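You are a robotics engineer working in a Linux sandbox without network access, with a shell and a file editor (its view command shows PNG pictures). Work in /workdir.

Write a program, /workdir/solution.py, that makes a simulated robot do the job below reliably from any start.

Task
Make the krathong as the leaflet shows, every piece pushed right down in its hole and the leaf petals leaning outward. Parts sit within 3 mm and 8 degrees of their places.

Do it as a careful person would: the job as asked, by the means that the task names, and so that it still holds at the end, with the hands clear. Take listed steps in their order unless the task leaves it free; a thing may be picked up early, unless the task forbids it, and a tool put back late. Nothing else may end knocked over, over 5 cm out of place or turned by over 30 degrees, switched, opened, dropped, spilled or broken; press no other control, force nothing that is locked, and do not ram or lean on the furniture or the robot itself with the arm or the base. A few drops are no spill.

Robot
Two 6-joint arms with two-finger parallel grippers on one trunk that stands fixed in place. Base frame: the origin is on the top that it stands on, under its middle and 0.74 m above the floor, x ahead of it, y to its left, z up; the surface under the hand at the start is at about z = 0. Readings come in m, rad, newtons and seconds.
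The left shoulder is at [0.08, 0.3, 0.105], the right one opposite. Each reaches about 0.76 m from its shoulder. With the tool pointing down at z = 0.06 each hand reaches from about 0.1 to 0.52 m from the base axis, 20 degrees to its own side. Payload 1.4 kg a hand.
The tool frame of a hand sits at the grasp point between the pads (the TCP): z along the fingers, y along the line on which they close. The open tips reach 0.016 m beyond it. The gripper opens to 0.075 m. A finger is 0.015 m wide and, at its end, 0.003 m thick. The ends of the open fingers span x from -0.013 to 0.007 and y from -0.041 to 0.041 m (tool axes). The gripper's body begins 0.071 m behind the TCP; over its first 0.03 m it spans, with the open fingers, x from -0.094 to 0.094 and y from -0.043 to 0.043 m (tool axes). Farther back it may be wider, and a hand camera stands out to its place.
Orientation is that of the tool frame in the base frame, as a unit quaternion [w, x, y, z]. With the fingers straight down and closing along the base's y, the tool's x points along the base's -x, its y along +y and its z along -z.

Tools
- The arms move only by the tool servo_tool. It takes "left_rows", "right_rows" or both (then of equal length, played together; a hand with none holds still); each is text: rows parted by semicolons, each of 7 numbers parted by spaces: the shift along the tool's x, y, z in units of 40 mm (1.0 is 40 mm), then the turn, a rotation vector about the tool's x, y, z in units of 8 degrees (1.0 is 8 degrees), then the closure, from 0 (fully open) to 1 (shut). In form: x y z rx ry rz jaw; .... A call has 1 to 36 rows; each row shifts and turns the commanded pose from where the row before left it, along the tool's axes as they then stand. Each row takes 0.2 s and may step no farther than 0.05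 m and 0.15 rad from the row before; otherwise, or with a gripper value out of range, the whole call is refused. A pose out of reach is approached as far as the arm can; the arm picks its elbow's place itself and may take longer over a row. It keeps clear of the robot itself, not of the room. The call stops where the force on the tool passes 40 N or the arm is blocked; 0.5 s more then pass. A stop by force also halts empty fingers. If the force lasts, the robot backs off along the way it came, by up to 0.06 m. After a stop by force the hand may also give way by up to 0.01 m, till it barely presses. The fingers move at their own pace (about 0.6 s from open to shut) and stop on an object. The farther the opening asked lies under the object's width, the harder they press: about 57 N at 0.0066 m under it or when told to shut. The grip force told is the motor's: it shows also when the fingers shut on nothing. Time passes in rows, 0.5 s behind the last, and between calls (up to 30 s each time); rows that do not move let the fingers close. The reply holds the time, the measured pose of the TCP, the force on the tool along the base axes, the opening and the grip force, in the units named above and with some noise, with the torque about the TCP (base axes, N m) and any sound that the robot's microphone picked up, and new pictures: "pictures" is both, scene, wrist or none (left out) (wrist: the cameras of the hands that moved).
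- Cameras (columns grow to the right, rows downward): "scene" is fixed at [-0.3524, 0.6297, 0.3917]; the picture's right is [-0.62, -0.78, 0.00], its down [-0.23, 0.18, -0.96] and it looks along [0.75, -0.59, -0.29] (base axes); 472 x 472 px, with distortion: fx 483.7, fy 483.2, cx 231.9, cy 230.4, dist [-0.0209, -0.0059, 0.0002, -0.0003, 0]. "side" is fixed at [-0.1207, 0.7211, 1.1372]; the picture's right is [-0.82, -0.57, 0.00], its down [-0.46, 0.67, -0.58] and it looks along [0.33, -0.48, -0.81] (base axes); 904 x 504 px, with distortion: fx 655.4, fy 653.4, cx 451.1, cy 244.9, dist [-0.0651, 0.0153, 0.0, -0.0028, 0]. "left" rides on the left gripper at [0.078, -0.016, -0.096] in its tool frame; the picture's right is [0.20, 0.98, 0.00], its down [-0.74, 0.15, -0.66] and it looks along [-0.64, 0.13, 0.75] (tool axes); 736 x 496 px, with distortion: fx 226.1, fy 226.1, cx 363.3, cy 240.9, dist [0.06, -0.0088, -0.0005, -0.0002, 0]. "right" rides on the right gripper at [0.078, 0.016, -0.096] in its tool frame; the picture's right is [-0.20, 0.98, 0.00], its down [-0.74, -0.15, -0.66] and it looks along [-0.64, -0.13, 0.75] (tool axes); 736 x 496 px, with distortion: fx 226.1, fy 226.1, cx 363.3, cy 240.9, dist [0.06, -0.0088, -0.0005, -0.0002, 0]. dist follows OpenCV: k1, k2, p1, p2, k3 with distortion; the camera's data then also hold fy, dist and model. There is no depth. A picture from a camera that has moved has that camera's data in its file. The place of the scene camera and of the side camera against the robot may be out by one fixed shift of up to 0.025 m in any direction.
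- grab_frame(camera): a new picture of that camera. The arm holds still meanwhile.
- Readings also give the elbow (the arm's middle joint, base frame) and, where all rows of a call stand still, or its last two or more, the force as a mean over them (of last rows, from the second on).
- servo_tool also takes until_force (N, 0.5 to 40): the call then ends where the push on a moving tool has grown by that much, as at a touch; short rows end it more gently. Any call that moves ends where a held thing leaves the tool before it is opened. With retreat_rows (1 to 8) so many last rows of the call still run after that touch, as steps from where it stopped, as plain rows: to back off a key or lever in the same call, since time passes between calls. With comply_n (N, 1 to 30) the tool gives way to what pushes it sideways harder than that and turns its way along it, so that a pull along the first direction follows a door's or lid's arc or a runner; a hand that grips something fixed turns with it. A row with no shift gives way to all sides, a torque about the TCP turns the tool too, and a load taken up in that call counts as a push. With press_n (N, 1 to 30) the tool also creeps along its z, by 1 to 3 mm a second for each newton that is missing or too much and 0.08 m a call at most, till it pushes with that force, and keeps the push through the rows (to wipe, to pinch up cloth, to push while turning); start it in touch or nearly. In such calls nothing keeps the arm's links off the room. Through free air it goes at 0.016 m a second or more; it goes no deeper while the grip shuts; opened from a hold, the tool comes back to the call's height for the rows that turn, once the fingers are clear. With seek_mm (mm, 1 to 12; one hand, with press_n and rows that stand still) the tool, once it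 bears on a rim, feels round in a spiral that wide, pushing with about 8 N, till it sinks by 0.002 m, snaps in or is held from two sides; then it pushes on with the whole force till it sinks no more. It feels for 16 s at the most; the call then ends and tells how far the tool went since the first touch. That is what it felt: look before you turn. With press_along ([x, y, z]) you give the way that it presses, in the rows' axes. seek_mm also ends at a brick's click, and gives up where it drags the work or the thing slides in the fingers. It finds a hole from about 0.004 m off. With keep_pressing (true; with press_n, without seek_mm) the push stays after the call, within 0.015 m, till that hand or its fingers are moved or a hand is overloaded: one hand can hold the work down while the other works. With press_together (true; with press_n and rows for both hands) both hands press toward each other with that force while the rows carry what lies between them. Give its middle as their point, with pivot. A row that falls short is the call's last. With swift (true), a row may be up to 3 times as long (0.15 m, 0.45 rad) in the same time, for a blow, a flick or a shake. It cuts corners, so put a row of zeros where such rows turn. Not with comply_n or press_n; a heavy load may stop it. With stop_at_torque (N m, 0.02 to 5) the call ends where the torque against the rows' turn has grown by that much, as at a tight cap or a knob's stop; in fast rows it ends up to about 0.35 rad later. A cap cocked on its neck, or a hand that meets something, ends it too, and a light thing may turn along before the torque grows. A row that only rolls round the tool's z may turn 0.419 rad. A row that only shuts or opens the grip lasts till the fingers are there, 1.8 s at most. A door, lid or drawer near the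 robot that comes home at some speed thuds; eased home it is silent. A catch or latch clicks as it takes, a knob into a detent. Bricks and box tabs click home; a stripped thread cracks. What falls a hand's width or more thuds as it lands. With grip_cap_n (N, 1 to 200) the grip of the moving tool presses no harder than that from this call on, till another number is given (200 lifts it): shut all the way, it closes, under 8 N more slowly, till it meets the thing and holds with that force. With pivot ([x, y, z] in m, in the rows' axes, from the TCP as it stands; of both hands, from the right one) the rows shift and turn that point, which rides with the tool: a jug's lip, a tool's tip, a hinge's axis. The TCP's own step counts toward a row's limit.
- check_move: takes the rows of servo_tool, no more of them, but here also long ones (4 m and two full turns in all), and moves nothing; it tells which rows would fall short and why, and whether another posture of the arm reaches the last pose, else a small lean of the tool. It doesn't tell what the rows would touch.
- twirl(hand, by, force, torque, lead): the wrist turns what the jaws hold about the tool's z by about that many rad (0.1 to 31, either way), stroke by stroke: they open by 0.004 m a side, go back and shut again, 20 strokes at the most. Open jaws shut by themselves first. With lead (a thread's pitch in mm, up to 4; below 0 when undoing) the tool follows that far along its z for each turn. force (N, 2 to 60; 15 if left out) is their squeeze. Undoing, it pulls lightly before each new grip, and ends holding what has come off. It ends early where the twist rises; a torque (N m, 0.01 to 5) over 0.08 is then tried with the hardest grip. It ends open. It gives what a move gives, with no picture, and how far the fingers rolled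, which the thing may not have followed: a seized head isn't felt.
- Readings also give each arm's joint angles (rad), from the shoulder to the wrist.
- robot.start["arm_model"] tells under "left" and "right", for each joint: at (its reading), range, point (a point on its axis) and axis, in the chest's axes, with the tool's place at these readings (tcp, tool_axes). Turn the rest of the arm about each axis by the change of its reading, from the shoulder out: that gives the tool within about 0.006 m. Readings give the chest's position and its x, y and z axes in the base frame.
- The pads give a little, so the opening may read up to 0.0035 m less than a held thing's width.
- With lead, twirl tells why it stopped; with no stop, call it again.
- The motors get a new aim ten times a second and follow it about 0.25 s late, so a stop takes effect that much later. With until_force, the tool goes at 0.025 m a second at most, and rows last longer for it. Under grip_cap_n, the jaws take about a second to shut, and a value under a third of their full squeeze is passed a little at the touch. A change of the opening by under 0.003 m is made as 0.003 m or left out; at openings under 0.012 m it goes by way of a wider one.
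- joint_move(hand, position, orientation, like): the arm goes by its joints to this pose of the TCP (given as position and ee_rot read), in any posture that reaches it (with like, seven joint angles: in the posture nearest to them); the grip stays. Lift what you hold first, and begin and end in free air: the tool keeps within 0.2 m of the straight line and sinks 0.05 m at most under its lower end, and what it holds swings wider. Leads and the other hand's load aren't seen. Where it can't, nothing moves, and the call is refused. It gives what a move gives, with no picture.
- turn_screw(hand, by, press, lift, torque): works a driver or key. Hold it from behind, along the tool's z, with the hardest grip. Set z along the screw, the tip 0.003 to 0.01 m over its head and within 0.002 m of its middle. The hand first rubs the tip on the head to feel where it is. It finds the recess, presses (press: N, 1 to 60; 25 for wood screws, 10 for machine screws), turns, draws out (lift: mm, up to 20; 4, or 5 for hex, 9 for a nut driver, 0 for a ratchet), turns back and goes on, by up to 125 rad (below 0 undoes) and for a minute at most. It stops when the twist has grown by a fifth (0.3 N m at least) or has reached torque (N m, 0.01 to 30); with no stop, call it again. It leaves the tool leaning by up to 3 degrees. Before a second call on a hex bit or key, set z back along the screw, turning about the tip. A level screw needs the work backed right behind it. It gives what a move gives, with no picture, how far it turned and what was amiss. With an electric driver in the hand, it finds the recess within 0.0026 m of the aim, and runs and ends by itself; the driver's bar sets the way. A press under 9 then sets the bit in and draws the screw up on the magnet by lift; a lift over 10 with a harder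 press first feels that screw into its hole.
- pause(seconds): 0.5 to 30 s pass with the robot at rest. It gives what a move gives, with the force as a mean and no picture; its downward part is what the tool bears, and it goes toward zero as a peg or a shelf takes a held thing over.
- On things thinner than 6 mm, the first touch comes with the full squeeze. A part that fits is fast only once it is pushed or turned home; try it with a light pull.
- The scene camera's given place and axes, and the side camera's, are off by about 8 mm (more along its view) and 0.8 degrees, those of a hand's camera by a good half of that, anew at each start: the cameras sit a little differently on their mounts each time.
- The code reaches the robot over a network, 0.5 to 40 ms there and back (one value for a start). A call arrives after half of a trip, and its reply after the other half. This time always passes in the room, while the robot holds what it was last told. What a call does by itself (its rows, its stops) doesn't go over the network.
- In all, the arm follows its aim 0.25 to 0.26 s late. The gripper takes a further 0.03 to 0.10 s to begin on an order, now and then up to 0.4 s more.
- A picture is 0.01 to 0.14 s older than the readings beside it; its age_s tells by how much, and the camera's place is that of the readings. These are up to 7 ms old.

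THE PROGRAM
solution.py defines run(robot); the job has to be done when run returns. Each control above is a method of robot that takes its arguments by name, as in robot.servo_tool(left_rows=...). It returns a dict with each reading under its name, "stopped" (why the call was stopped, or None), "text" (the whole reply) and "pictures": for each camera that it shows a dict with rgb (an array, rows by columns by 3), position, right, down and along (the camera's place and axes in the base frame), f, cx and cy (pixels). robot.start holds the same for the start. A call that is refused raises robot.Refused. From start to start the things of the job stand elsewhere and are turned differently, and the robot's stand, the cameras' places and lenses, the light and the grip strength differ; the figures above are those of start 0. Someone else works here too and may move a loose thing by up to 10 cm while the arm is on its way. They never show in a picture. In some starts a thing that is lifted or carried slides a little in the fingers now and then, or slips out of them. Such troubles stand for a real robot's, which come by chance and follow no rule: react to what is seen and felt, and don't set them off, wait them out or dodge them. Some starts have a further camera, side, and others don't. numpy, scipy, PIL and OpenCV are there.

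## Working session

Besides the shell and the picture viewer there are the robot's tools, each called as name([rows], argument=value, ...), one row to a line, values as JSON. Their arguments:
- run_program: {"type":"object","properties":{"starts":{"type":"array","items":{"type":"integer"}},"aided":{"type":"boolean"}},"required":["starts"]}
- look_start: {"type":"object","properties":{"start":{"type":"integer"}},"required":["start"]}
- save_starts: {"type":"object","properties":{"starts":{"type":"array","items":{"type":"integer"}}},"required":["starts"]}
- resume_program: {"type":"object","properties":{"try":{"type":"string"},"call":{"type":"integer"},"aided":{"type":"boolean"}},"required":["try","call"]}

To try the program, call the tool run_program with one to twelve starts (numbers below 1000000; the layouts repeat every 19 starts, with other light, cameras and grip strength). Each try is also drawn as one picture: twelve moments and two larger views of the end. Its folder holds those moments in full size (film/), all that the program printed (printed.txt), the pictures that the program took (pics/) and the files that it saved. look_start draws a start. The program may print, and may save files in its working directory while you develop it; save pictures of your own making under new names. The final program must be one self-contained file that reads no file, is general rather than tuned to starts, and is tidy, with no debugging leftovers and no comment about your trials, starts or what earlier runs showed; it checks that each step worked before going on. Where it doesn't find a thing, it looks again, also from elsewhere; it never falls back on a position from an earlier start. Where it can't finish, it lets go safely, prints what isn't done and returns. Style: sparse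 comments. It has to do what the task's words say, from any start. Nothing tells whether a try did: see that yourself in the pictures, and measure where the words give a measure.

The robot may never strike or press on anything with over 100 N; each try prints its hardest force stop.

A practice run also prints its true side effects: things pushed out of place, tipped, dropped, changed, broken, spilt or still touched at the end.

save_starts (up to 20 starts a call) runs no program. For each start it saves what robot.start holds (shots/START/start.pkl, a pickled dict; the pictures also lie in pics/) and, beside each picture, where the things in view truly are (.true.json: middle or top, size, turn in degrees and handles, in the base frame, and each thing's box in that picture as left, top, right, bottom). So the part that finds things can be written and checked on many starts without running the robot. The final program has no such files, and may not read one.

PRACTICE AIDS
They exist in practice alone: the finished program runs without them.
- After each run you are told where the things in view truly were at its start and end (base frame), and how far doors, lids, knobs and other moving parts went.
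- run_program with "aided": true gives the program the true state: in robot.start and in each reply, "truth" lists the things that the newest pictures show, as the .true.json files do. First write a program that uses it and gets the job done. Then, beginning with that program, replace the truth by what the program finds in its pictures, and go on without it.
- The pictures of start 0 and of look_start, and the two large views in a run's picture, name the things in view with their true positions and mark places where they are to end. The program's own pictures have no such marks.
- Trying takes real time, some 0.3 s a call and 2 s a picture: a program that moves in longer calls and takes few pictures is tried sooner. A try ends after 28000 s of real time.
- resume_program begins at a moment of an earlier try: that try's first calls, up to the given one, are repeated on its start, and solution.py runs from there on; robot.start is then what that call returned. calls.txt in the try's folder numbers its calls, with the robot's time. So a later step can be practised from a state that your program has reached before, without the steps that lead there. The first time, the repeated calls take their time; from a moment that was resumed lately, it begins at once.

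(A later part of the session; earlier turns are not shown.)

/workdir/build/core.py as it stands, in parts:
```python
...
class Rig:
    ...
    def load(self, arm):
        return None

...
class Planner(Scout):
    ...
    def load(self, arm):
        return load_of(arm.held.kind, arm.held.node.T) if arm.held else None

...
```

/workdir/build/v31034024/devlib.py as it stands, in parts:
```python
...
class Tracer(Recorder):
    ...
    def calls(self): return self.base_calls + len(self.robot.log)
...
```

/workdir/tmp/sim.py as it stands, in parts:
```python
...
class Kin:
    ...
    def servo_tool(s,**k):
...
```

```bash
cd /workdir && python3 - <<'E'
import pickle,glob,numpy as np
L=pickle.load(open('runs/040_start2/calls.pkl','rb'))
seen=set()
for n,k,r in L:
    if n not in seen: seen.add(n); print(n,{a:(b if np.size(b)<4 else '..') for a,b in r.items()})
import itertools
T=[]
for d in sorted(glob.glob('/workdir/runs/044_start*/light.pkl')):
    for name,ask,L in pickle.load(open(d,'rb')):
        if ask==0: T.append((L[1][1],L[2][3],L[2][1],L[2][2],L[-1][1],L[-1][2]))
T=np.array(T); T=T[T[:,4]>15]
for lo in range(30,37):
    k=(T[:,0]>=lo+.0)&(T[:,0]<lo+1)
    print(lo,k.sum(),' '.join('%.1f:%.1f'%(t,w) for t,w in sorted(zip(T[k,1].round(1),T[k,4]))))
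E
```

```text
check_move {'stopped': None, 'every row is in reach': ''}
servo_tool {'stopped': None, 'time_s': 1.8, 'left_position': [0.3702, 0.2974, 0.2423], 'left_ee_rot': '..', 'left_ft_force': [-1.1, -0.5, -2.0], 'left_moment': [0.04, -0.08, 0.04], 'left_grip_width': 0.0749, 'left_gripper_force': 0.0, 'left_joint angles': '..', 'left_elbow': [0.0819, 0.2999, 0.369], 'right_position': [0.2064, -0.5193, 0.1186], 'right_ee_rot': '..', 'right_ft_force': [0.7, -0.1, 0.3], 'right_moment': [0.0, -0.02, 0.03], 'right_grip_width': 0.0749, 'right_gripper_force': 0.0, 'right_joint angles': '..', 'right_elbow': [0.085, -0.3279, 0.368], "left joints allow a turn about the tool's z of": [2.094, -2.094], 'chest position': [-0.0001, 0.0001, 0.105], 'chest axes': '..'}
grab_frame {'stopped': None, 'taken': ''}
pause {'stopped': None, 'time_s': 318.8, 'left_position': [0.3465, 0.1846, 0.0657], 'left_ee_rot': '..', 'left_ft_force': [0.0, 0.7, 0.7], 'left_mean force': [-0.1, 0.63, 0.41], 'left_moment': [-0.02, 0.04, -0.01], 'left_grip_width': 0.0416, 'left_gripper_force': 3.1, 'left_joint angles': '..', 'left_elbow': [-0.0021, 0.3359, 0.3518], 'right_position': [0.3015, -0.3017, 0.2624], 'right_ee_rot': '..', 'right_ft_force': [0.6, -0.6, -0.6], 'right_mean force': [-0.08, 0.1, -0.43], 'right_moment': [-0.01, -0.05, -0.02], 'right_grip_width': 0.0749, 'right_gripper_force': 0.1, 'right_joint angles': '..', 'right_elbow': [-0.0099, -0.2998, 0.353], 'chest position': [-0.0001, 0.0001, 0.105], 'chest axes': '..'}
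30 16 1.1:23.4 1.1:23.5 1.1:23.6 1.1:23.8 1.1:23.8 1.1:23.8 1.1:24.0 1.1:25.1 1.1:25.1 1.2:23.7 1.3:21.1 1.3:21.8 1.4:20.9 1.6:20.0 1.7:20.7 1.7:20.8
31 41 1.1:20.5 1.1:20.8 1.1:21.0 1.1:21.0 1.1:21.0 1.1:21.2 1.1:21.3 1.1:21.3 1.1:22.8 1.1:23.8 1.1:24.0 1.1:24.1 1.1:24.4 1.1:24.8 1.2:18.5 1.2:22.4 1.2:24.0 1.3:21.1 1.3:21.4 1.3:21.5 1.3:21.9 1.3:22.3 1.3:22.5 1.3:22.5 1.3:22.8 1.4:21.1 1.4:21.4 1.4:22.1 1.4:22.1 1.4:23.1 1.5:18.8 1.5:21.0 1.6:20.8 1.6:22.1 1.7:19.5 1.7:20.5 1.7:20.5 1.7:21.0 1.7:21.2 1.8:18.2 2.0:18.4
32 53 1.1:23.4 1.1:23.5 1.1:23.8 1.3:20.0 1.3:22.2 1.3:22.2 1.3:22.2 1.3:22.3 1.3:22.3 1.3:22.4 1.3:22.4 1.3:22.4 1.3:22.5 1.3:22.5 1.3:22.5 1.3:22.5 1.3:22.5 1.3:22.8 1.3:22.8 1.3:22.8 1.3:22.8 1.3:22.8 1.3:23.0 1.3:23.0 1.3:23.0 1.3:23.0 1.3:23.1 1.3:23.1 1.3:23.1 1.3:23.2 1.3:23.2 1.3:23.4 1.3:23.7 1.4:20.5 1.4:22.2 1.4:22.3 1.4:22.3 1.4:22.8 1.4:23.0 1.4:23.0 1.4:23.0 1.4:23.1 1.4:23.1 1.5:20.5 1.6:19.3 1.6:20.0 1.6:20.0 1.8:20.2 1.9:16.5 1.9:17.5 1.9:17.5 1.9:18.2 2.1:19.0
33 41 1.1:20.8 1.3:20.5 1.3:21.0 1.3:21.0 1.3:21.3 1.3:23.1 1.3:23.1 1.3:23.2 1.3:23.2 1.3:23.2 1.3:23.2 1.3:23.2 1.3:23.4 1.3:23.4 1.3:23.5 1.3:23.5 1.3:23.5 1.3:23.5 1.3:23.5 1.3:23.7 1.3:23.8 1.3:23.8 1.3:23.8 1.4:20.5 1.4:20.5 1.4:20.7 1.4:21.8 1.4:23.2 1.4:23.5 1.4:23.8 1.5:20.7 1.5:22.0 1.5:22.3 1.5:23.2 1.6:22.3 1.8:20.5 1.9:17.5 1.9:19.0 1.9:20.0 1.9:20.3 1.9:21.5
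34 29 1.3:20.8 1.3:20.8 1.3:20.9 1.3:22.5 1.3:24.8 1.3:24.8 1.3:25.3 1.4:20.9 1.4:22.3 1.4:22.3 1.5:21.4 1.5:21.4 1.5:21.4 1.5:21.4 1.5:21.8 1.5:21.9 1.5:22.3 1.5:22.5 1.5:22.5 1.6:22.0 1.6:22.1 1.6:22.1 1.6:22.5 1.8:20.5 1.8:20.7 1.8:21.0 1.9:20.2 1.9:20.5 2.0:20.8
35 49 1.3:25.0 1.5:19.6 1.5:21.1 1.5:22.0 1.5:22.2 1.5:22.2 1.5:22.2 1.5:22.2 1.5:22.3 1.5:22.3 1.5:22.3 1.5:22.4 1.5:22.4 1.5:22.4 1.5:22.4 1.5:22.4 1.5:22.4 1.5:22.4 1.5:22.5 1.5:22.5 1.5:22.7 1.5:22.7 1.5:22.7 1.5:22.8 1.5:22.8 1.5:22.8 1.5:23.0 1.5:23.0 1.5:23.0 1.5:23.0 1.5:23.5 1.5:23.5 1.5:23.7 1.6:20.9 1.6:21.1 1.6:22.3 1.6:22.8 1.6:23.1 1.6:23.5 1.7:20.2 1.7:20.5 1.7:21.1 1.7:21.2 1.8:20.0 1.8:20.2 1.8:20.5 1.9:20.5 2.1:18.6 2.1:20.7
36 25 1.3:25.5 1.5:20.0 1.5:20.5 1.5:20.9 1.5:23.0 1.5:23.0 1.5:23.1 1.5:23.1 1.5:23.2 1.5:23.4 1.5:23.5 1.5:23.5 1.5:24.4 1.5:24.8 1.5:24.8 1.6:20.7 1.6:23.2 1.7:20.7 1.7:21.8 1.8:21.2 1.8:21.9 1.9:21.5 1.9:23.0 2.0:20.5 2.1:20.0
```

```bash
cd /workdir && cat > solution.py <<'E'
import time, numpy as np
def run(robot):
    last = [0]
    def call(hand, widths, move=0., **k):
        rows = ';'.join('%.4f 0 0 0 0 0 %.5f' % (move * (-1) ** i, 1 - w / 75) for i, w in enumerate(widths))
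        r = robot.servo_tool(**{hand + '_rows': rows}, **k); dt = r['time_s'] - last[0]; last[0] = r['time_s']
        return '%.1f/%.1f@%.1f' % (r['right_grip_width'] * 1e3, r['right_gripper_force'], dt)
    for move in (.0005, .01):
      for n in (1, 2, 3, 4):
        for k in range(4):
            call('right', [50], grip_cap_n=200); out = [call('right', [43])]
            out.append(call('right', [0] * n, move, grip_cap_n=1)); time.sleep(1.5 * (k % 2))
            out.append(call('left', [75])); out.append(call('left', [75]))
            print(move, n, k % 2, *out)
    for n in (2, 3, 4):
        for more in (0, 1.5):
            out = []
            for k in range(14):
                call('right', [50], grip_cap_n=200); call('right', [43])
                out.append(call('right', [0] * n + [43 - 1 - 3 * n + more], .01, grip_cap_n=1) + '>' + call('left', [75]).split('/')[0])
            print(n, more, *out)
E
```

```text
(no output)
```

run_program(starts=[2])

```text
start 2: the program ran to its end; ended at 793 s after 496 calls; force stops 0; side effects: none; picture: runs/045_start2/film.png
truly, at the start (base frame, m): krathong base middle [0.357, -0.113, 0.02], turned 82.0 degrees; marigold flower middle [0.472, -0.661, 0.019], turned 8.0 degrees; marigold flower middle [0.193, -0.48, 0.023], turned 39.0 degrees; marigold flower middle [0.183, -0.411, 0.023], turned -55.0 degrees; globe amaranth flower middle [0.343, -0.278, 0.031], turned 127.0 degrees; globe amaranth flower middle [0.288, -0.289, 0.031], turned -99.0 degrees; globe amaranth flower middle [0.318, -0.415, 0.031], turned 135.0 degrees; folded leaf petal middle [0.155, 0.261, 0.004], turned 23.0 degrees; folded leaf petal middle [0.18, 0.191, 0.006], turned -2.0 degrees; folded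 leaf petal middle [0.254, 0.04, 0.014], turned 120.0 degrees; folded leaf petal middle [0.3, 0.255, 0.027], turned 101.0 degrees; folded leaf petal middle [0.362, 0.195, 0.056], turned -90.0 degrees; folded leaf petal middle [0.386, 0.032, 0.012], turned -47.0 degrees; folded leaf petal middle [0.385, 0.269, 0.027], turned 92.0 degrees; folded leaf petal middle [0.447, 0.195, 0.056], turned -90.0 degrees; folded leaf petal middle [0.472, 0.07, 0.028], turned -98.0 degrees
truly, at the end (base frame, m): krathong base middle [0.357, -0.113, 0.02], turned 82.0 degrees; marigold flower middle [0.472, -0.661, 0.019], turned 8.0 degrees; marigold flower middle [0.193, -0.48, 0.023], turned 39.0 degrees; marigold flower middle [0.183, -0.411, 0.023], turned -55.0 degrees; globe amaranth flower middle [0.343, -0.278, 0.031], turned 127.0 degrees; globe amaranth flower middle [0.288, -0.289, 0.031], turned -99.0 degrees; globe amaranth flower middle [0.318, -0.415, 0.031], turned 135.0 degrees; folded leaf petal middle [0.155, 0.261, 0.004], turned 23.0 degrees; folded leaf petal middle [0.18, 0.191, 0.006], turned -2.0 degrees; folded leaf petal middle [0.254, 0.04, 0.014], turned 120.0 degrees; folded leaf petal middle [0.3, 0.255, 0.027], turned 101.0 degrees; folded leaf petal middle [0.362, 0.195, 0.056], turned -90.0 degrees; folded leaf petal middle [0.386, 0.032, 0.012], turned -47.0 degrees; folded leaf petal middle [0.385, 0.269, 0.027], turned 92.0 degrees; folded leaf petal middle [0.447, 0.195, 0.056], turned -90.0 degrees; folded leaf petal middle [0.472, 0.07, 0.028], turned -98.0 degrees
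3 0.0/44.6@0.7
0.01 1 0 42.7/0.0@0.9 0.0/0.1@3.1 0.0/0.0@0.8 0.0/0.1@0.7
0.01 1 1 42.3/0.1@0.7 0.0/44.3@3.3 0.0/44.7@2.3 0.0/44.1@0.7
0.01 1 0 42.7/0.0@0.7 0.0/0.1@3.1 0.0/0.0@0.8 0.0/0.0@0.7
0.01 1 1 42.3/0.1@0.9 0.0/44.4@3.2 0.0/44.7@2.2 0.0/45.0@0.7
0.01 2 0 43.0/0.0@0.9 0.3/0.1@3.4 0.3/0.1@0.7 0.3/0.1@0.7
0.01 2 1 43.4/0.0@0.9 0.0/43.9@3.4 0.0/45.4@2.2 0.0/44.7@0.8
0.01 2 0 42.7/0.0@0.9 0.0/0.0@3.4 0.0/0.2@0.7 0.0/0.0@0.7
0.01 2 1 43.0/0.0@0.9 0.7/0.0@3.4 0.7/0.1@2.2 0.7/0.0@0.8
0.01 3 0 42.3/0.1@0.9 0.0/0.1@3.6 0.0/0.0@0.7 0.0/0.0@0.8
0.01 3 1 43.0/0.2@1.0 0.0/0.0@3.5 0.0/0.1@2.2 0.0/0.1@0.8
0.01 3 0 42.7/0.1@0.9 0.0/0.2@3.6 0.0/0.0@0.7 0.0/0.1@0.8
0.01 3 1 42.7/0.1@1.0 0.0/0.1@3.5 0.0/0.0@2.2 0.0/0.1@0.8
0.01 4 0 43.4/0.0@1.0 0.0/44.9@3.7 0.0/44.0@0.7 0.0/44.9@0.8
0.01 4 1 42.7/0.2@1.0 0.0/44.8@3.5 0.0/45.0@2.3 0.0/44.7@0.7
0.01 4 0 42.7/0.0@1.0 0.0/0.0@3.7 0.0/0.1@0.7 0.0/0.1@0.8
0.01 4 1 42.3/0.1@1.0 0.0/0.0@3.7 0.0/0.0@2.3 0.0/0.0@0.7
2 0 36.0/0.0@3.9>36.0 36.0/0.1@3.8>36.0 36.0/0.1@3.8>36.0 36.0/0.0@3.7>36.0 36.0/0.0@3.8>36.0 36.0/0.1@3.7>36.0 36.0/0.1@3.7>36.0 36.0/0.1@3.8>36.0 36.0/0.1@3.9>36.0 36.0/0.0@3.7>36.0 36.0/0.1@3.8>36.0 36.0/0.0@3.7>36.0 36.0/0.2@3.7>36.0 36.0/0.1@3.7>36.0
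2 1.5 38.1/0.1@3.9>38.1 38.1/0.0@3.8>38.1 38.1/0.1@3.8>38.1 38.1/0.1@3.7>38.1 37.1/0.1@4.0>37.1 37.1/0.0@3.9>37.1 37.1/0.0@3.7>37.1 38.1/0.0@3.8>38.1 38.1/0.1@3.7>38.1 38.1/0.0@3.7>38.1 38.1/0.2@3.8>38.1 38.1/0.1@3.9>38.1 38.1/0.1@3.5>38.1 38.1/0.1@3.8>38.1
3 0 32.9/0.1@3.9>32.9 32.9/0.0@4.0>32.9 32.9/0.0@3.8>32.9 32.9/0.1@3.9>32.9 32.9/0.2@4.0>32.9 32.9/0.0@3.9>32.9 32.9/0.2@3.9>32.9 32.9/0.0@4.0>32.9 32.9/0.1@3.9>32.9 32.9/0.0@3.7>32.9 32.9/0.0@4.0>32.9 32.9/0.0@4.1>32.9 32.9/0.1@3.8>32.9 32.9/0.0@4.0>32.9
3 1.5 33.9/0.0@3.9>33.9 33.9/0.0@4.0>33.9 33.9/0.0@4.0>33.9 33.9/0.1@3.9>33.9 33.9/0.0@4.0>33.9 33.9/0.1@4.1>33.9 33.9/0.0@3.9>33.9 33.9/0.0@4.0>33.9 33.9/0.1@3.9>33.9 33.9/0.1@3.9>33.9 33.9/0.1@3.8>33.9 33.9/0.1@4.1>33.9 33.9/0.1@3.9>33.9 33.9/0.1@3.9>33.9
4 0 30.1/0.1@4.1>30.1 30.1/0.0@4.2>30.1 30.1/0.0@4.1>30.1 30.1/0.1@4.1>30.1 30.1/0.1@4.2>30.1 30.1/0.1@4.1>30.1 30.1/0.1@4.1>30.1 30.1/0.1@4.2>30.1 30.1/0.1@4.1>30.1 30.1/0.1@4.1>30.1 30.1/0.0@4.2>30.1 30.1/0.1@4.1>30.1 30.1/0.0@4.2>30.1 30.1/0.1@4.2>30.1
4 1.5 31.8/0.1@4.1>31.8 31.8/0.0@4.2>31.8 31.8/0.0@4.1>31.8 31.8/0.1@4.1>31.8 31.8/0.0@4.2>31.8 31.8/0.0@4.1>31.8 31.8/0.0@4.1>31.8 31.8/0.0@4.2>31.8 31.8/0.1@4.1>31.8 31.8/0.1@4.0>31.8 31.8/0.1@4.1>31.8 31.8/0.0@4.1>31.8 31.8/0.1@4.2>31.8 31.8/0.1@4.1>31.8
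```

```bash
cd /workdir; python3 - <<'E'
import pickle,glob,numpy as np,itertools
rows=[]
for d in sorted(glob.glob('/workdir/runs/044_start*/light.pkl')):
    R=pickle.load(open(d,'rb'))
    for name,g in itertools.groupby(R,key=lambda r:r[0]):
        g=[x for x in g if x[2][-1][1]>13 or x[2][2][1]>13]; 
        Z=[]
        for k,(_,ask,L) in enumerate(g):
            w,f=L[-1][1],(L[-1][2]+L[-2][2])/2
            Z.append((L[1][1],L[2][3],min(l[1] for l in L[2:]),w,f,ask))
            if min(l[1] for l in L[2:])<18.2: break
        Z=np.array(Z)
        if len(Z)<4: continue
        z=Z[:,3]+Z[:,4]/1.15
        for k in range(len(Z)):
            nb=[j for j in range(max(k-3,0),min(k+4,len(Z))) if Z[j,4]>.4 and Z[j,2]>18.2]
            if nb: rows.append((*Z[k],np.median(z[nb])))
rows=np.array(rows); print(len(rows),'zero width',np.percentile(rows[:,6],[5,25,50,75,95]).round(1))
# first grid landing beyond the zero-force width
p1=(rows[:,6]-(rows[:,0]-10)+0.5)%3-0.5
for lo in np.arange(-.5,2.5,.5):
    k=(p1>=lo)&(p1<lo+.5); pen=rows[k,6]-rows[k,2]; steps=np.round((rows[k,0]-rows[k,6]+p1[k]-1)/3); late=rows[k,1]-(.7+.2*steps)
    print('p1 %.1f n%d'%(lo,k.sum()),'pen',np.histogram(pen,[-2,1,2,3,4,5,6,20])[0],'late',np.histogram(late,[-1,-.15,.15,.35,.55,2])[0],' deep:',*['%.1f(+%.1f)'%(a,b) for a,b in zip(pen,late) if a>5])
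E
```

```text
386 zero width [23.4 23.8 24.1 24.4 24.9]
p1 -0.5 n59 pen [ 4 14 14 23  2  0  2] late [ 1 27 16  3 12]  deep: 9.7(+0.8) 6.3(+0.6)
p1 0.0 n65 pen [29  7  4 17  6  0  2] late [ 2 40  5  4 14]  deep: 9.3(+0.7) 8.4(+0.8)
p1 0.5 n73 pen [57  0  3 11  1  0  1] late [ 2 64  3  1  3]  deep: 7.8(+0.6)
p1 1.0 n66 pen [18 37  0  5  4  0  2] late [ 4 52  1  3  6]  deep: 7.7(+0.6) 6.7(+0.6)
p1 1.5 n61 pen [12 46  0  1  0  1  1] late [ 6 53  0  0  2]  deep: 5.9(+-0.1) 6.7(+0.6)
p1 2.0 n62 pen [ 5 44 13  0  0  0  0] late [11 50  0  0  1]  deep:
```

```bash
cd /workdir && ls -d runs/02[7-9]* runs/03[01]*; cat runs/030_start*/solution.py | head -60; for d in runs/030_start*; do echo $d; head -c 1500 $d/printed.txt; done | head -70
```

```text
runs/027_start9
runs/028_start9
runs/029_start9
runs/030_start9
runs/031_start9
import sys; sys.path.insert(0, '/workdir/build/v30141017')
from devlib import *
from core import *
class Done(Exception): pass
class Dev(Tracer, Worker):
    def raw(self, arm, widths, tiny=.003, **k):
        r = self.robot.robot.servo_tool(**{arm.hand + '_rows': ';'.join('0 0 %g 0 0 0 %.5f' % (tiny * (-1) ** i, 1 - w / 75) for i, w in enumerate(widths))}, **k)
        self.robot.log.append(('servo_tool', k, {a: b for a, b in r.items() if a not in ('pictures', 'text')})); arm.read(r); arm.asked = widths[-1] * MM
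        dt = r['time_s'] - getattr(self, 't', 0); self.t = r['time_s']; self.dt = dt
        if r['stopped']: arm.aim = arm.q
        return '%.1f/%.0f%s' % (arm.width * 1e3, arm.squeeze, '!' if r['stopped'] else '')
    def close(self, arm, piece, site):
        n = {'petal0': 43, 'petal1': 18, 'marigold0': 33, 'amaranth0': 22}[piece.kind + str(site)] + self.more; out = []
        for k in range(8):
            self.raw(arm, [n + 11]); self.raw(arm, [n + 7] * 4)
            rows = {'a': [n + .4], 'b': [n + .4, n + 1.6], 'c': [n + .4, n + 1.9]}[self.way]
            o = self.raw(arm, rows); o += '@%.1f' % self.dt
            out.append('>'.join([o] + [self.raw(arm, rows[-1:] * 4) for _ in range(1)]))
        print(self.names[piece].split('@')[0], site, self.way, n, ' '.join(out))
        self.raw(arm, [n + 10]); self.withdraw(arm); raise Done
def run(robot):
    S = begin(Dev, robot, '/workdir/runs/021_start9/map.pkl'); n, S.names = true_names(S)
    for kind, site, ways in (('marigold', 0, 'abc'), ('amaranth', 0, 'bac'), ('petal', 1, 'bac'), ('petal', 0, 'abc')):
        O = S.outlook(kind); ways = list(ways); S.more = 0
        for p in sorted((p for p in S.loose if p.kind == kind and (not site or p.T[2, 2] < .7)), key=lambda p: (not S.in_hole(p), -abs(p.T[2, 2]) * (1 - 2 * site))):
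            if not ways: break
            S.way = ways[0]
            try:
                plan = S.plan_pick(p, S.left if kind == 'petal' else S.right, site, O, 4)
                if plan.risk < 4: S.pick(plan)
            except Done: ways.pop(0)
            except Setback as e: S.say('SETBACK', e)
runs/030_start9
marigold2 0 a 33 33.4/2@0.7>33.4/2! 31.9/2!@0.9>32.1/3 33.4/2!@1.2>33.4/2 31.9/3!@0.9>32.1/3 33.4/2!@1.2>33.4/2 32.1/3!@1.0>32.1/3 33.4/2!@1.2>33.4/2 32.8/2!@1.0>32.8/2
marigold3 0 b 33 35.0/1@1.6>35.0/1 33.2/2@1.1>33.2/2 33.7/2@0.9>33.7/1 34.1/9@2.0>34.5/1 33.0/2@1.4>33.0/2 33.2/2@1.1>33.2/2 33.4/2@1.2>33.4/1 32.8/2@1.3>32.8/2
marigold1 0 c 33 32.1/2!@1.0>34.8/0 35.2/0@1.8>35.2/0 33.4/1@1.0>33.4/1 35.2/0@1.5>35.2/0 33.4/1@1.0>33.4/0 33.4/1@1.3>33.4/1 33.7/0@5.8>33.7/0 33.7/1@0.9>33.7/0
amaranth3 0 b 22 24.4/0@1.8>23.5/1! 24.2/8@1.9>23.5/0! 22.7/0@1.6>22.7/0 22.7/0@5.7>22.7/0 22.7/0@5.8>22.7/0 22.7/0@1.3>22.7/0 22.7/0@1.0>22.7/0 22.7/0@1.1>22.7/0
amaranth2 0 a 22 21.3/3!@1.0>21.3/2 21.6/2!@0.8>21.8/2 21.6/2!@1.0>21.8/2 22.7/0@0.7>22.7/0 22.7/0@0.9>22.7/0 22.7/0@0.7>22.7/0 22.7/0@0.9>22.7/0 22.7/0@1.0>22.7/0
amaranth1 0 c 22 24.6/0@1.7>23.8/0 23.1/1@0.9>23.1/1 22.2/2@1.1>22.4/1 23.5/0@1.5>23.5/0 22.7/1@5.7>22.7/1 22.7/1@1.0>22.7/0 22.7/0@5.7>22.7/0 22.7/0@5.8>22.7/0
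petal9 1 b 18 18.5/1@1.1>18.5/1 20.5/0@1.8>18.7/1 20.7/0@1.6>20.7/0 18.9/1@0.9>18.9/1 20.7/0@1.6>20.7/0 18.9/1@1.0>18.9/0 18.3/2@1.1>18.3/2 18.5/2@1.2>18.5/1
petal8 1 a 18 18.5/0!@0.9>18.5/0 18.5/0@1.0>18.5/0 18.3/0@0.9>18.3/0 18.3/0@0.8>18.3/0 18.3/0@0.9>18.3/0 18.3/0@0.8>18.3/0 18.3/1@0.9>18.3/0 18.3/0@0.9>18.3/0
petal7 1 c 18 18.5/1@1.1>18.5/1 19.4/0@1.5>19.4/0 18.5/0@0.9>18.5/0 18.5/0@1.1>18.5/0 18.5/0@1.1>18.5/0 18.5/0@1.1>18.5/0 18.5/0@1.2>18.5/0 18.5/0@1.1>18.5/0
petal2 0 a 43 41.6/2!@0.9>41.8/2 41.8/2!@0.9>
```

```bash
cd /workdir && python3 - <<'E'
import pickle,glob,numpy as np,itertools
rows=[]
for d in sorted(glob.glob('/workdir/runs/044_start*/light.pkl')):
    R=pickle.load(open(d,'rb'))
    for name,g in itertools.groupby(R,key=lambda r:r[0]):
        for k,(_,ask,L) in enumerate(g):
            m=min(l[1] for l in L[2:])
            if L[2][1]<13: continue
            rows.append((L[1][0],L[1][1],L[2][3],m,L[-1][1],(L[-1][2]+L[-2][2])/2,L[0][1]))
            if m<18.2: break
R=np.array(rows); aim=R[:,4]-R[:,5]/5.3
for a in range(31,37):
    k=R[:,0]==a; print('asked',a,'n',k.sum(),'meas',np.percentile(R[k,1],[5,50,95]).round(1),'aim hist 19..26',np.histogram(aim[k],np.arange(18.5,27))[0],'deep',(R[k,3]<18.2).sum())
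for lo in np.arange(30.5,37,.25):
    k=(R[:,1]>=lo-.001)&(R[:,1]<lo+.249)
    if k.any(): print('meas %.2f n%2d'%(lo,k.sum()),np.histogram(aim[k],np.arange(18.5,27))[0],'deep',(R[k,3]<18.2).sum(),'late',(R[k,2]>1.25+(lo-30.5)*.07+.25).sum())
E
```

```text
asked 31 n 60 meas [30.4 31.  31.5] aim hist 19..26 [ 3 13  7  8  4 21  4  0] deep 3
asked 32 n 58 meas [31.5 32.  32.4] aim hist 19..26 [ 2  1  3 33 10  1  4  0] deep 3
asked 33 n 75 meas [32.5 33.  33.4] aim hist 19..26 [ 1 11  0  2 50  6  1  0] deep 2
asked 34 n 65 meas [33.5 34.  34.5] aim hist 19..26 [ 4 19  5 11  6 15  2  2] deep 2
asked 35 n 78 meas [34.5 35.  35.5] aim hist 19..26 [ 2  3 10 45 14  0  2  2] deep 0
asked 36 n 55 meas [35.5 36.  36.4] aim hist 19..26 [ 3  7  1  0 34  6  4  0] deep 0
meas 30.50 n16 [2 1 3 1 1 7 1 0] deep 1 late 6
meas 30.75 n 4 [0 0 0 0 0 3 1 0] deep 0 late 0
meas 31.00 n20 [1 8 1 5 0 5 0 0] deep 0 late 4
meas 31.25 n 8 [0 2 3 0 0 3 0 0] deep 2 late 3
meas 31.50 n21 [ 0  3  1 10  2  2  3  0] deep 0 late 2
meas 31.75 n 5 [1 0 1 1 1 0 0 0] deep 1 late 1
meas 32.00 n22 [ 0  0  1 17  4  0  0  0] deep 0 late 0
meas 32.25 n17 [1 0 0 6 4 2 1 0] deep 2 late 3
meas 32.50 n23 [ 0  1  0  3 14  2  1  0] deep 1 late 1
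meas 32.75 n 8 [1 0 0 0 7 0 0 0] deep 0 late 1
meas 33.00 n23 [ 0  5  0  0 18  0  0  0] deep 0 late 0
meas 33.25 n16 [0 5 0 0 9 1 0 0] deep 0 late 4
meas 33.50 n21 [ 0  0  2  0  5 10  0  2] deep 3 late 4
meas 33.75 n14 [3 4 0 3 2 2 0 0] deep 0 late 4
meas 34.00 n19 [1 7 3 3 0 4 1 0] deep 0 late 3
meas 34.25 n 9 [0 5 0 2 0 1 1 0] deep 0 late 2
meas 34.50 n24 [ 0  4  1 14  1  0  2  2] deep 0 late 4
meas 34.75 n 7 [0 1 5 1 0 0 0 0] deep 0 late 1
meas 35.00 n37 [ 1  1  4 25  6  0  0  0] deep 0 late 0
meas 35.25 n12 [1 0 0 6 5 0 0 0] deep 0 late 0
meas 35.50 n22 [ 0  0  0  2 16  3  1  0] deep 0 late 0
meas 35.75 n 2 [0 1 0 0 1 0 0 0] deep 0 late 1
meas 36.00 n24 [ 2  5  0  0 15  0  2  0] deep 0 late 3
meas 36.25 n 8 [0 1 1 0 3 3 0 0] deep 0 late 0
meas 36.50 n 3 [1 0 0 0 1 0 1 0] deep 0 late 1
```

```bash
cd /workdir
cat prog/g_scout.py prog/c_model.py
```

```text
# ---------------------------------------------------------------- the map of the table

COUNTS = Counter(kind for kind, _ in HOLES)
HOLDER_PLAY = (2 * MM, 2 * MM, 0.3 * MM), (0.05 * DEG, 0.05 * DEG, 0.5 * DEG)


def post(y):
    return block((-0.5, y, 0), (0.9, 0.95, 1))


def lattice(low, high, step):
    return np.stack(np.meshgrid(*map(np.arange, low, high, np.broadcast_to(step, 3)), indexing='ij'), -1).reshape(-1, 3)


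class Scout(Rig):
    """Looks the table over, and keeps a map of what is on it."""

    def __init__(self, robot):
        super().__init__(robot)
        self.base, self.racks, self.loose, self.seated = None, [], [], {}
        self.views, self.sightings = [], []
        # Where things may be before the cameras have shown them.
        self.backdrop = [post(0.47), block((0.47, -0.8, 0), (0.9, 0.7, 0.33))]
        self.unseen = [block((0.12, -0.8, 0), (0.7, 0.7, 0.15))]

    def holders(self):
        return [self.base] * bool(self.base) + self.racks

    def things(self, but=None):
        return [thing for thing in self.holders() + list(self.seated.values()) + self.loose if thing is not but]

    def obstacles(self, but=None):
        return STAND + self.backdrop + self.unseen + self.things(but)

    def carried(self):
        return [Thing(arm.held.shape, arm.tool() @ arm.held.node.T) for arm in self.arms if arm.held]

    def park(self):
        for arm in self.arms:
            self.travel(arm, PARK, make_way=True)

    def rise(self):
        for arm in self.arms:
            self.play(arm, arm.q - np.outer(np.linspace(0.05, 0.45, 6), np.eye(6)[1]))
        self.park()

    def recalibrate(self):
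        calibrate(self.arms, self.sightings)
        for view in self.views:
            view.renew()

    def balance(self, view, T):
        """Sets the camera's gains so that the base's top has its known colour."""
        P = apply(T, np.vstack([ring(r * MM, n=30) for r in range(12, 72, 5)]))
        view.arm.gains *= np.float32(BASE_COLOUR / np.median(view.colour(view.pixel(P[view.sees(P)])), 0))

    def study_base(self, arm, count=6):
        """Looks at the base from postures as unlike as can be, and learns the arm's errors from that."""
        postures = []
        for attempt in range(count + 12):
            guess = self.base.T if self.base else pose(p=(0.3, -0.02, BASE_TOP))
            q = self.viewpoints(arm, guess[:3, 3], (0.22, 0.32) if postures else (0.3, 0.35),
                                (45 if postures else 62, 90))
            top = apply(guess, np.vstack([ring(0.09 if postures else 0.17), ring(0.05, n=10), ring(0.015, n=10)]))
            worth = self.in_sight(arm, q, top).mean(1) ** 4 * RNG.uniform(0.8, 1, len(q))
            if postures:
                worth *= cdist(q, postures, w=[2, 2, 2, 1, 1, 0.4]).min(1)
            try:
                self.travel(arm, q[np.argmax(worth)])
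            except Setback:
                continue
            view = self.look(arm)
            self.views.append(view)
            T = locate_base(view, guess, 0.15 if postures else 0.27)
            if T is None:
                continue
            base = self.base or Holder(base_shape(), HOLES, pose(turn(EZ, heading(T[:, 0])), [*T[:2, 3], BASE_TOP]))
            seen = sighting(view, base, T)
            if seen:
                if not postures:
                    self.balance(view, T)
                self.base = base
                postures.append(arm.q)
                self.sightings.append(seen)
                self.recalibrate()
            if len(postures) == count:
                return
        if len(postures) < 3:
            raise Setback('the base was not found')

    def survey(self, arm, points, count, distance, earlier=(), hiding=()):
        """Pictures that, with the earlier ones, show the points from several sides."""
        def sharpness(rays):
            return np.minimum(distance[0] * 1.2 / norm(rays), 1) ** 1.5

        views = []
        for _ in range(count + 3):
            q = self.viewpoints(arm, points, distance, (35, 90)) if len(views) < count else []
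            if not len(q):
                break
            eyes = (arm.tool(q) @ arm.mount())[:, :3, 3]
            rays = points - eyes[:, None]
            worth = self.in_sight(arm, q, points) * sharpness(rays)
            for thing in hiding:
                worth *= [~thing.crossed(eye, points) for eye in eyes]
            for view in [*earlier, *views]:
                old = points - view.eye()
                alike = np.exp(-(norm(unit(rays) - unit(old)) / 0.4) ** 2)
                worth *= 1 - view.sees(points) * sharpness(old) * (0.4 + 0.55 * alike)
            try:
                self.travel(arm, q[np.argmax(worth.sum(1))])
            except Setback:
                continue
            views.append(self.look(arm, self.carried()))
        return views

    def field(self, step, heights=(0.02, 0.021)):
        """Points over the table where pieces may be."""
        P = lattice((0.08, -0.72, heights[0]), (0.58, 0.66, heights[1]), step)
        for thing in self.backdrop[:3] if self.racks else ():
            P = P[thing.distance(P * [1, 1, 0] + 5 * MM * EZ) > 0]
        return P[np.min([norm(P - foot(hand)) for hand in SIDE], 0) < 0.57]

    def sweep(self, arm, count, earlier=()):
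        P = self.field(0.04)
        P = P[(P[:, 1] * SIDE[arm.hand] > -0.04) & (np.abs(norm(P - foot(arm.hand)) - 0.32) < 0.23)]
        views = self.survey(arm, P, count, (0.24, 0.34), earlier)
        self.travel(arm, PARK, make_way=True)
        return views

    def find_racks(self, views):
        racks = [locate_rack([view for view in views if view.arm is arm], arm.hand) for arm in self.arms]
        if None in racks:
            return False
        self.racks = racks
        edge = apply(racks[0].T, racks[0].shape.points)[:, 1].max()
        basket = block((BOARD[0] + 8 * MM, -0.25, 0), (0.45, BOARD[1], 0.15), racks[1].T)
        far = min(rack.T[0, 3] for rack in racks) + BOARD[0]
        self.backdrop = [post(edge + 0.12), basket, locate_leaflet(views) or block((far, -0.3, 0), (0.9, 0.4, 0.33))]
        return True

    def pin(self, holders, play):
        """Sets what is known before a fit: holders are about where they were, and seated pieces in their holes."""
        for holder in holders:
            holder.node.reset(holder.T, play)
        for k, piece in self.seated.items():
            last = piece.node.T
            piece.node.reset(HOLES[k][1], (0.5 * MM, 2 * DEG))
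            piece.node.T = last
        return [*holders, *(self.seated.values() if self.base in holders else ())]

    def align(self, views, reaches=(5, 3, 2, 1.5)):
        """Fits the pictures' poses and the holders' to each other."""
        return fit(views, self.pin(self.holders(), HOLDER_PLAY), self.things(), reaches)

    def gone(self, matches, holder):
        """Whether the pictures show that the base or a rack is not where the map has it."""
        parts = [agreement(matches, holder, ['dark', 'light'])]
        parts += [agreement(matches, piece, ['green', 'yellow']) for piece in self.seated.values() if holder is self.base]
        shares, counts = np.transpose(parts)
        return counts.sum() > 40 and shares @ counts < (0.2 + 0.1 * (np.arange(len(counts)) > 0)) @ counts

    def trace_base(self, views):
        """Finds the base anew, by its free holes and the tints of the pieces in it."""
        step, centre, yaw = 2 * MM, self.base.T[:3, 3], heading(self.base.T[:, 0])
        grid = level_grid(centre, 0.22, step)
        spots = np.vstack([dark_spots(view, centre, 0.22)[:, :3] for view in views] + [-EZ])
        free = np.exp(-(cKDTree(spots).query(grid)[0] / (4 * MM)) ** 2)
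        tints = votes(views, grid.reshape(-1, 3) + 14 * MM * EZ, list(MAIN_TINT.values())).T.reshape((-1,) + free.shape)
        filled = dict(zip(MAIN_TINT, ndimage.gaussian_filter(tints, (0, 3, 3))))
        best = -np.inf, None
        for bend in DEG * np.arange(-180, 180, 2):
            R = turn(EZ, yaw + bend)
            score = sum(np.roll(filled[kind] if k in self.seated else free, -np.int32(np.rint(R @ T[:3, 3] / step))[:2], (0, 1))
                        for k, (kind, T) in enumerate(HOLES)) - 0.15 * abs(bend)
            if score.max() > best[0]:
                best = score.max(), pose(R, grid.reshape(-1, 3)[score.argmax()] * [1, 1, 0] + BASE_TOP * EZ)
        self.base.node.reset(best[1])

    def missing(self, kind):
        known = list(self.seated.values()) + [arm.held for arm in self.arms if arm.held] + self.loose
        return COUNTS[kind] - sum(piece.kind == kind and piece.sure for piece in known)

    def update(self, views, P):
        """Fits the map's pieces among the points to the pictures, and looks there for those that are missing."""
        tree = cKDTree(P)
        for piece in sorted(self.loose, key=lambda piece: -piece.quality):
            showing = best_views(views, piece.centre, 9, self.holders())
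            if len(showing) > 1 and tree.query(piece.centre)[0] < 0.015:
                self.loose.remove(piece)
                piece = fitted(showing, piece.kind, piece.T, self.things(), piece.upright)
                self.loose += [piece] * piece.sure
        for kind in COUNTS:
            if self.missing(kind):
                self.loose += find_pieces(views, kind, self.missing(kind), P, self.things())
                doubtful = sorted((piece for piece in self.loose if piece.kind == kind and not piece.sure),
                                  key=lambda piece: -piece.quality)
                self.loose = [piece for piece in self.loose if piece not in doubtful[self.missing(kind):]]

    def look_closer(self, spot, radius=0.06, count=4):
        """Takes new pictures of a place from near by, and maps it anew."""
        points = spot + ring(0.5 * radius, 0.01, 6)
        views = []
        for arm in sorted(self.arms, key=lambda arm: norm(foot(arm.hand) - spot)):
            if len(views) < 3:
                views += self.survey(arm, points, count, (0.1 + radius, 0.18 + radius), views, self.holders())
        if len(views) > 1:
            self.align(views)
            P = self.field((4 * MM, 4 * MM, 6 * MM), (4 * MM, 0.08))
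            self.update(views, P[norm((P - spot)[:, :2]) < radius])

    def search(self, views):
        self.align(views, (8, 4, 2, 1.5))
        self.update(views, self.field((5 * MM, 5 * MM, 6 * MM), (4 * MM, 0.07)))
        self.unseen = []
        for piece in list(self.loose):
            if piece in self.loose and not piece.sure:
                self.look_closer(piece.centre)

    def look_around(self):
        self.rise()
        for arm in self.arms:
            self.study_base(arm)
            self.views += self.sweep(arm, 5)
        for _ in range(3):
            found = self.find_racks(self.views)
            for arm in self.arms:
                self.views += self.sweep(arm, 4, self.views)
            if found:
                break
        else:
            raise Setback('the racks were not found')
        for _ in range(2):
            seen = (sighting(view, holder, holder.T) for view in self.views for holder in self.holders())
            self.sightings = [each for each in seen if each]
            self.recalibrate()
        self.find_racks(self.views)
        self.search(self.views)

# ---------------------------------------------------------------- the gripper and the things of the job

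# Cuts through a finger: z, x of its back, and y of its inner and outer face beyond half the opening.
FINGER = MM * np.array([[16, -4, 0, 3], [13, -8, 0, 3.5], [1, -17, 0.5, 5.5], [-8, -24, 1, 7.5], [-20, -33, 1.6, 11],
                        [-38, -53, 2.6, 17], [-54, -82, 3.5, 24], [-61, -94, 4, 24], [-70, -94, 4, 24]])
FINGER_FRONT = 6.5 * MM


@functools.lru_cache(None)
def gripper_at(half):
    solids = [Solid(box((-0.094, -0.045, -0.085), (0.005, 0.045, -0.07)))]
    for s in (-1, 1):
        for cuts in (FINGER[:4], FINGER[3:6], FINGER[5:]):
            solids.append(Solid([[x, s * (half + y), z] for z, back, *faces in cuts
                                 for x in (back, FINGER_FRONT) for y in faces]))
    return Shape(solids)


def gripper(width):
    return gripper_at(round(width / 2, 4))


def finger_balls():
    balls, z = [], FINGER[0, 0] - 1.6 * MM
    while z > FINGER[-1, 0]:
        back, inner, outer = (np.interp(-z, -FINGER[:, 0], FINGER[:, k]) for k in (1, 2, 3))
        r = (outer - inner) / 2
        xs = np.linspace(back + r, FINGER_FRONT - r, int((FINGER_FRONT - back - 2 * r) / (1.5 * r + MM)) + 2)
        balls += [[x, inner + r, z, r + 0.05 * max(0, 5 * MM - z)] for x in xs]
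        z -= 1.4 * r + 0.7 * MM
    return np.array(balls)


FINGER_BALLS = finger_balls()
BODY_BALLS = MM * np.array([[x, y, -79, 13] for x in range(-86, 0, 16) for y in range(-36, 37, 18)]
                           + [[-44, 0, z, 35] for z in range(-112, -180, -22)]
                           + [[x, -x / 5, -118, 10] for x in range(-5, 70, 12)] + [[88, -18, -110, 24]])


def hand_balls(hand, width, load=None):
    """Balls that fill a hand and its load, for one opening or many."""
    fixed = np.vstack([BODY_BALLS * [1, SIDE[hand], 1, 1]] + ([] if load is None else [load]))
    finger = FINGER_BALLS + np.multiply.outer(width, [[0, 0.5, 0, 0]])
    return np.concatenate([finger, finger * [1, -1, 1, 1], np.broadcast_to(fixed, np.shape(width) + fixed.shape)], -2)


BASE_TOP, BASE_RADIUS, BASE_COLOUR = 40 * MM, 92 * MM, (150, 148, 112)


def circle_of(kind, radius, count, start=0.0):
    angles = start + 2 * np.pi * np.arange(count) / count
    return [(kind, pose(turn(EZ, a - np.pi / 2), radius * polar(a))) for a in angles]


# A hole's frame lies in the base's top, with its y pointing outward.
HOLES = (circle_of('marigold', 49 * MM, 3, np.pi / 3) + circle_of('amaranth', 54 * MM, 3)
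         + circle_of('petal', 81 * MM, 9) + circle_of('candle', 0, 1) + circle_of('incense', 27 * MM, 3))
MOUTHS = {'marigold': ring(3.5 * MM, n=10), 'amaranth': ring(2.85 * MM, n=8), 'candle': ring(6.25 * MM),
          'incense': ring(2.15 * MM, n=8),
          'petal': MM * np.array([[10.25, -2.35, 0], [10.25, 2.35, 0], [-10.25, 2.35, 0], [-10.25, -2.35, 0]])}


@functools.lru_cache(None)
def base_shape(filled=()):
    marks = [(apply(T, MOUTHS[kind]), EZ, 'dark') for k, (kind, T) in enumerate(HOLES) if k not in filled]
    return Shape([Solid(lathe([(BASE_RADIUS, -BASE_TOP), (BASE_RADIUS, 0)], 36))], marks)


def mirrored(half):
    half = np.array(half, float)
    return np.vstack([half, half[::-1] * [-1, 1, 1]])


# A piece's frame is that of its hole when it is right down. Parts are given in mm.
PETAL_LAYERS = [[(17, 3.4, 0.7), (16.9, 5, 12.3), (1.3, 15.8, 49.3)], [(9.5, 4.6, 0.8), (9.3, 6.6, 12.5), (0.5, 12.2, 30.3)],
                [(17.5, -3.7, 0.5), (16.5, 0.5, 25.4)], [(9.9, -4.7, 0.7), (8.8, -2, 17.3)]]
PARTS = {
    'petal': [('green', box((-10, -1.5, -16.4), (10, 1.5, 1))),
              ('green', mirrored([(23.2, -2.3, 0), (23.2, 2.3, 0), (23.4, 1, 27.5), (23.4, 4.9, 27.5),
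                                  (2.3, 16.1, 64.2), (2.3, 18.3, 64.2)])),
              ('white', lathe([(2, -3.2), (3.6, -0.7), (2.9, 1.6), (0.4, 4.1)], 8) + [0, 19.1, 67.4])],
    'marigold': [('green', lathe([(3.1, -16), (3.1, 2)], 10)), ('green', lathe([(5.2, 0.3), (7.8, 5)], 10)),
                 ('orange', lathe([(7, 5), (16.6, 9.5), (18.8, 14.2), (17, 21.5), (9.8, 26.8), (3, 28.7)], 14))],
    'amaranth': [('green', lathe([(2.55, -16.2), (2.55, 2)], 10)), ('green', lathe([(2.55, -1.5), (6.2, 3.6)], 10)),
                 ('purple', lathe([(5.3, 2.3), (12.2, 9.1), (13.1, 13.6), (10.9, 20.3), (6.2, 25.8)], 12))],
    'candle': [('yellow', lathe([(6.4, -17), (6.4, 72.4)], 14)), ('white', lathe([(1, 72.4), (1, 81)], 6))],
    'incense': [('red', lathe([(1.9, -17), (1.9, 7.7)], 8)), ('tan', lathe([(1.8, 7.7), (1.8, 105.4)], 8))]}


@functools.lru_cache(None)
def piece_shape(kind, squash=1.0):
    """A piece, narrowed along its x as in a grip."""
    scale, marks = MM * np.array([squash, 1, 1]), []
    for k, layer in enumerate(PETAL_LAYERS if kind == 'petal' else ()):
        corners = mirrored(layer)[::-1 if k < 2 else 1] * scale
        marks.append((corners, unit(np.cross(corners, np.roll(corners, -1, 0)).sum(0)), 'light'))
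    return Shape([Solid(points * scale, colour) for colour, points in PARTS[kind]], marks)


BOARD, RACK_TOP = MM * np.array([137, 150, 8.5]), 28.5 * MM
# A rack's bars: place, length, the kind of each hole, and the holes' spacing.
RACKS = {'left': [(x * MM, 250 * MM, ['petal'] * 3, 85 * MM) for x in (-85, 0, 85)],
         'right': [(-85 * MM, 230 * MM, ['marigold'] * 3, 80 * MM), (0, 230 * MM, ['amaranth'] * 3, 80 * MM),
                   (85 * MM, 250 * MM, ['incense'] * 3 + ['candle'], 60 * MM)]}


def rack_holes(side):
    return [(kind, pose(turn(EZ, -np.pi / 2), (x, (k - (len(kinds) - 1) / 2) * spacing, RACK_TOP)))
            for x, _, kinds, spacing in RACKS[side] for k, kind in enumerate(kinds)]


@functools.lru_cache(None)
def rack_shape(side):
    tops = [np.array([[1, 1, 0], [-1, 1, 0], [-1, -1, 0], [1, -1, 0]]) * [13 * MM, length / 2, 0] + [x, 0, RACK_TOP]
            for x, length, _, _ in RACKS[side]]
    solids = [Solid(box(-BOARD * [1, 1, 0], BOARD), 'pale')] + [Solid(np.vstack([top, top * [1, 1, 0]])) for top in tops]
    marks = [(top, EZ, 'light') for top in tops] + [(apply(T, MOUTHS[kind]), EZ, 'dark') for kind, T in rack_holes(side)]
    return Shape(solids, marks, 7 * MM)


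class Holder(Thing):
    """The base or a rack."""

    def __init__(self, shape, holes, T, spread=None):
        super().__init__(shape, T, spread)
        self.holes = holes


def block(low, high, T=np.eye(4)):
    return Thing(Shape([Solid(box(low, high))]), T)


# The trunk's pole and foot, and the arms' plates and feet.
STAND = [Thing(Shape([Solid(lathe([(r, 0), (r, top)], 8) - 0.03 * EX)])) for r, top in ((0.025, 1), (0.055, 0.07))]
STAND += [block((0.025, y - half, -0.01), (0.095, y + half, top))
          for y in (-0.3, 0.3) for half, top in ((0.1, 0.004), (0.035, 0.06))]
```

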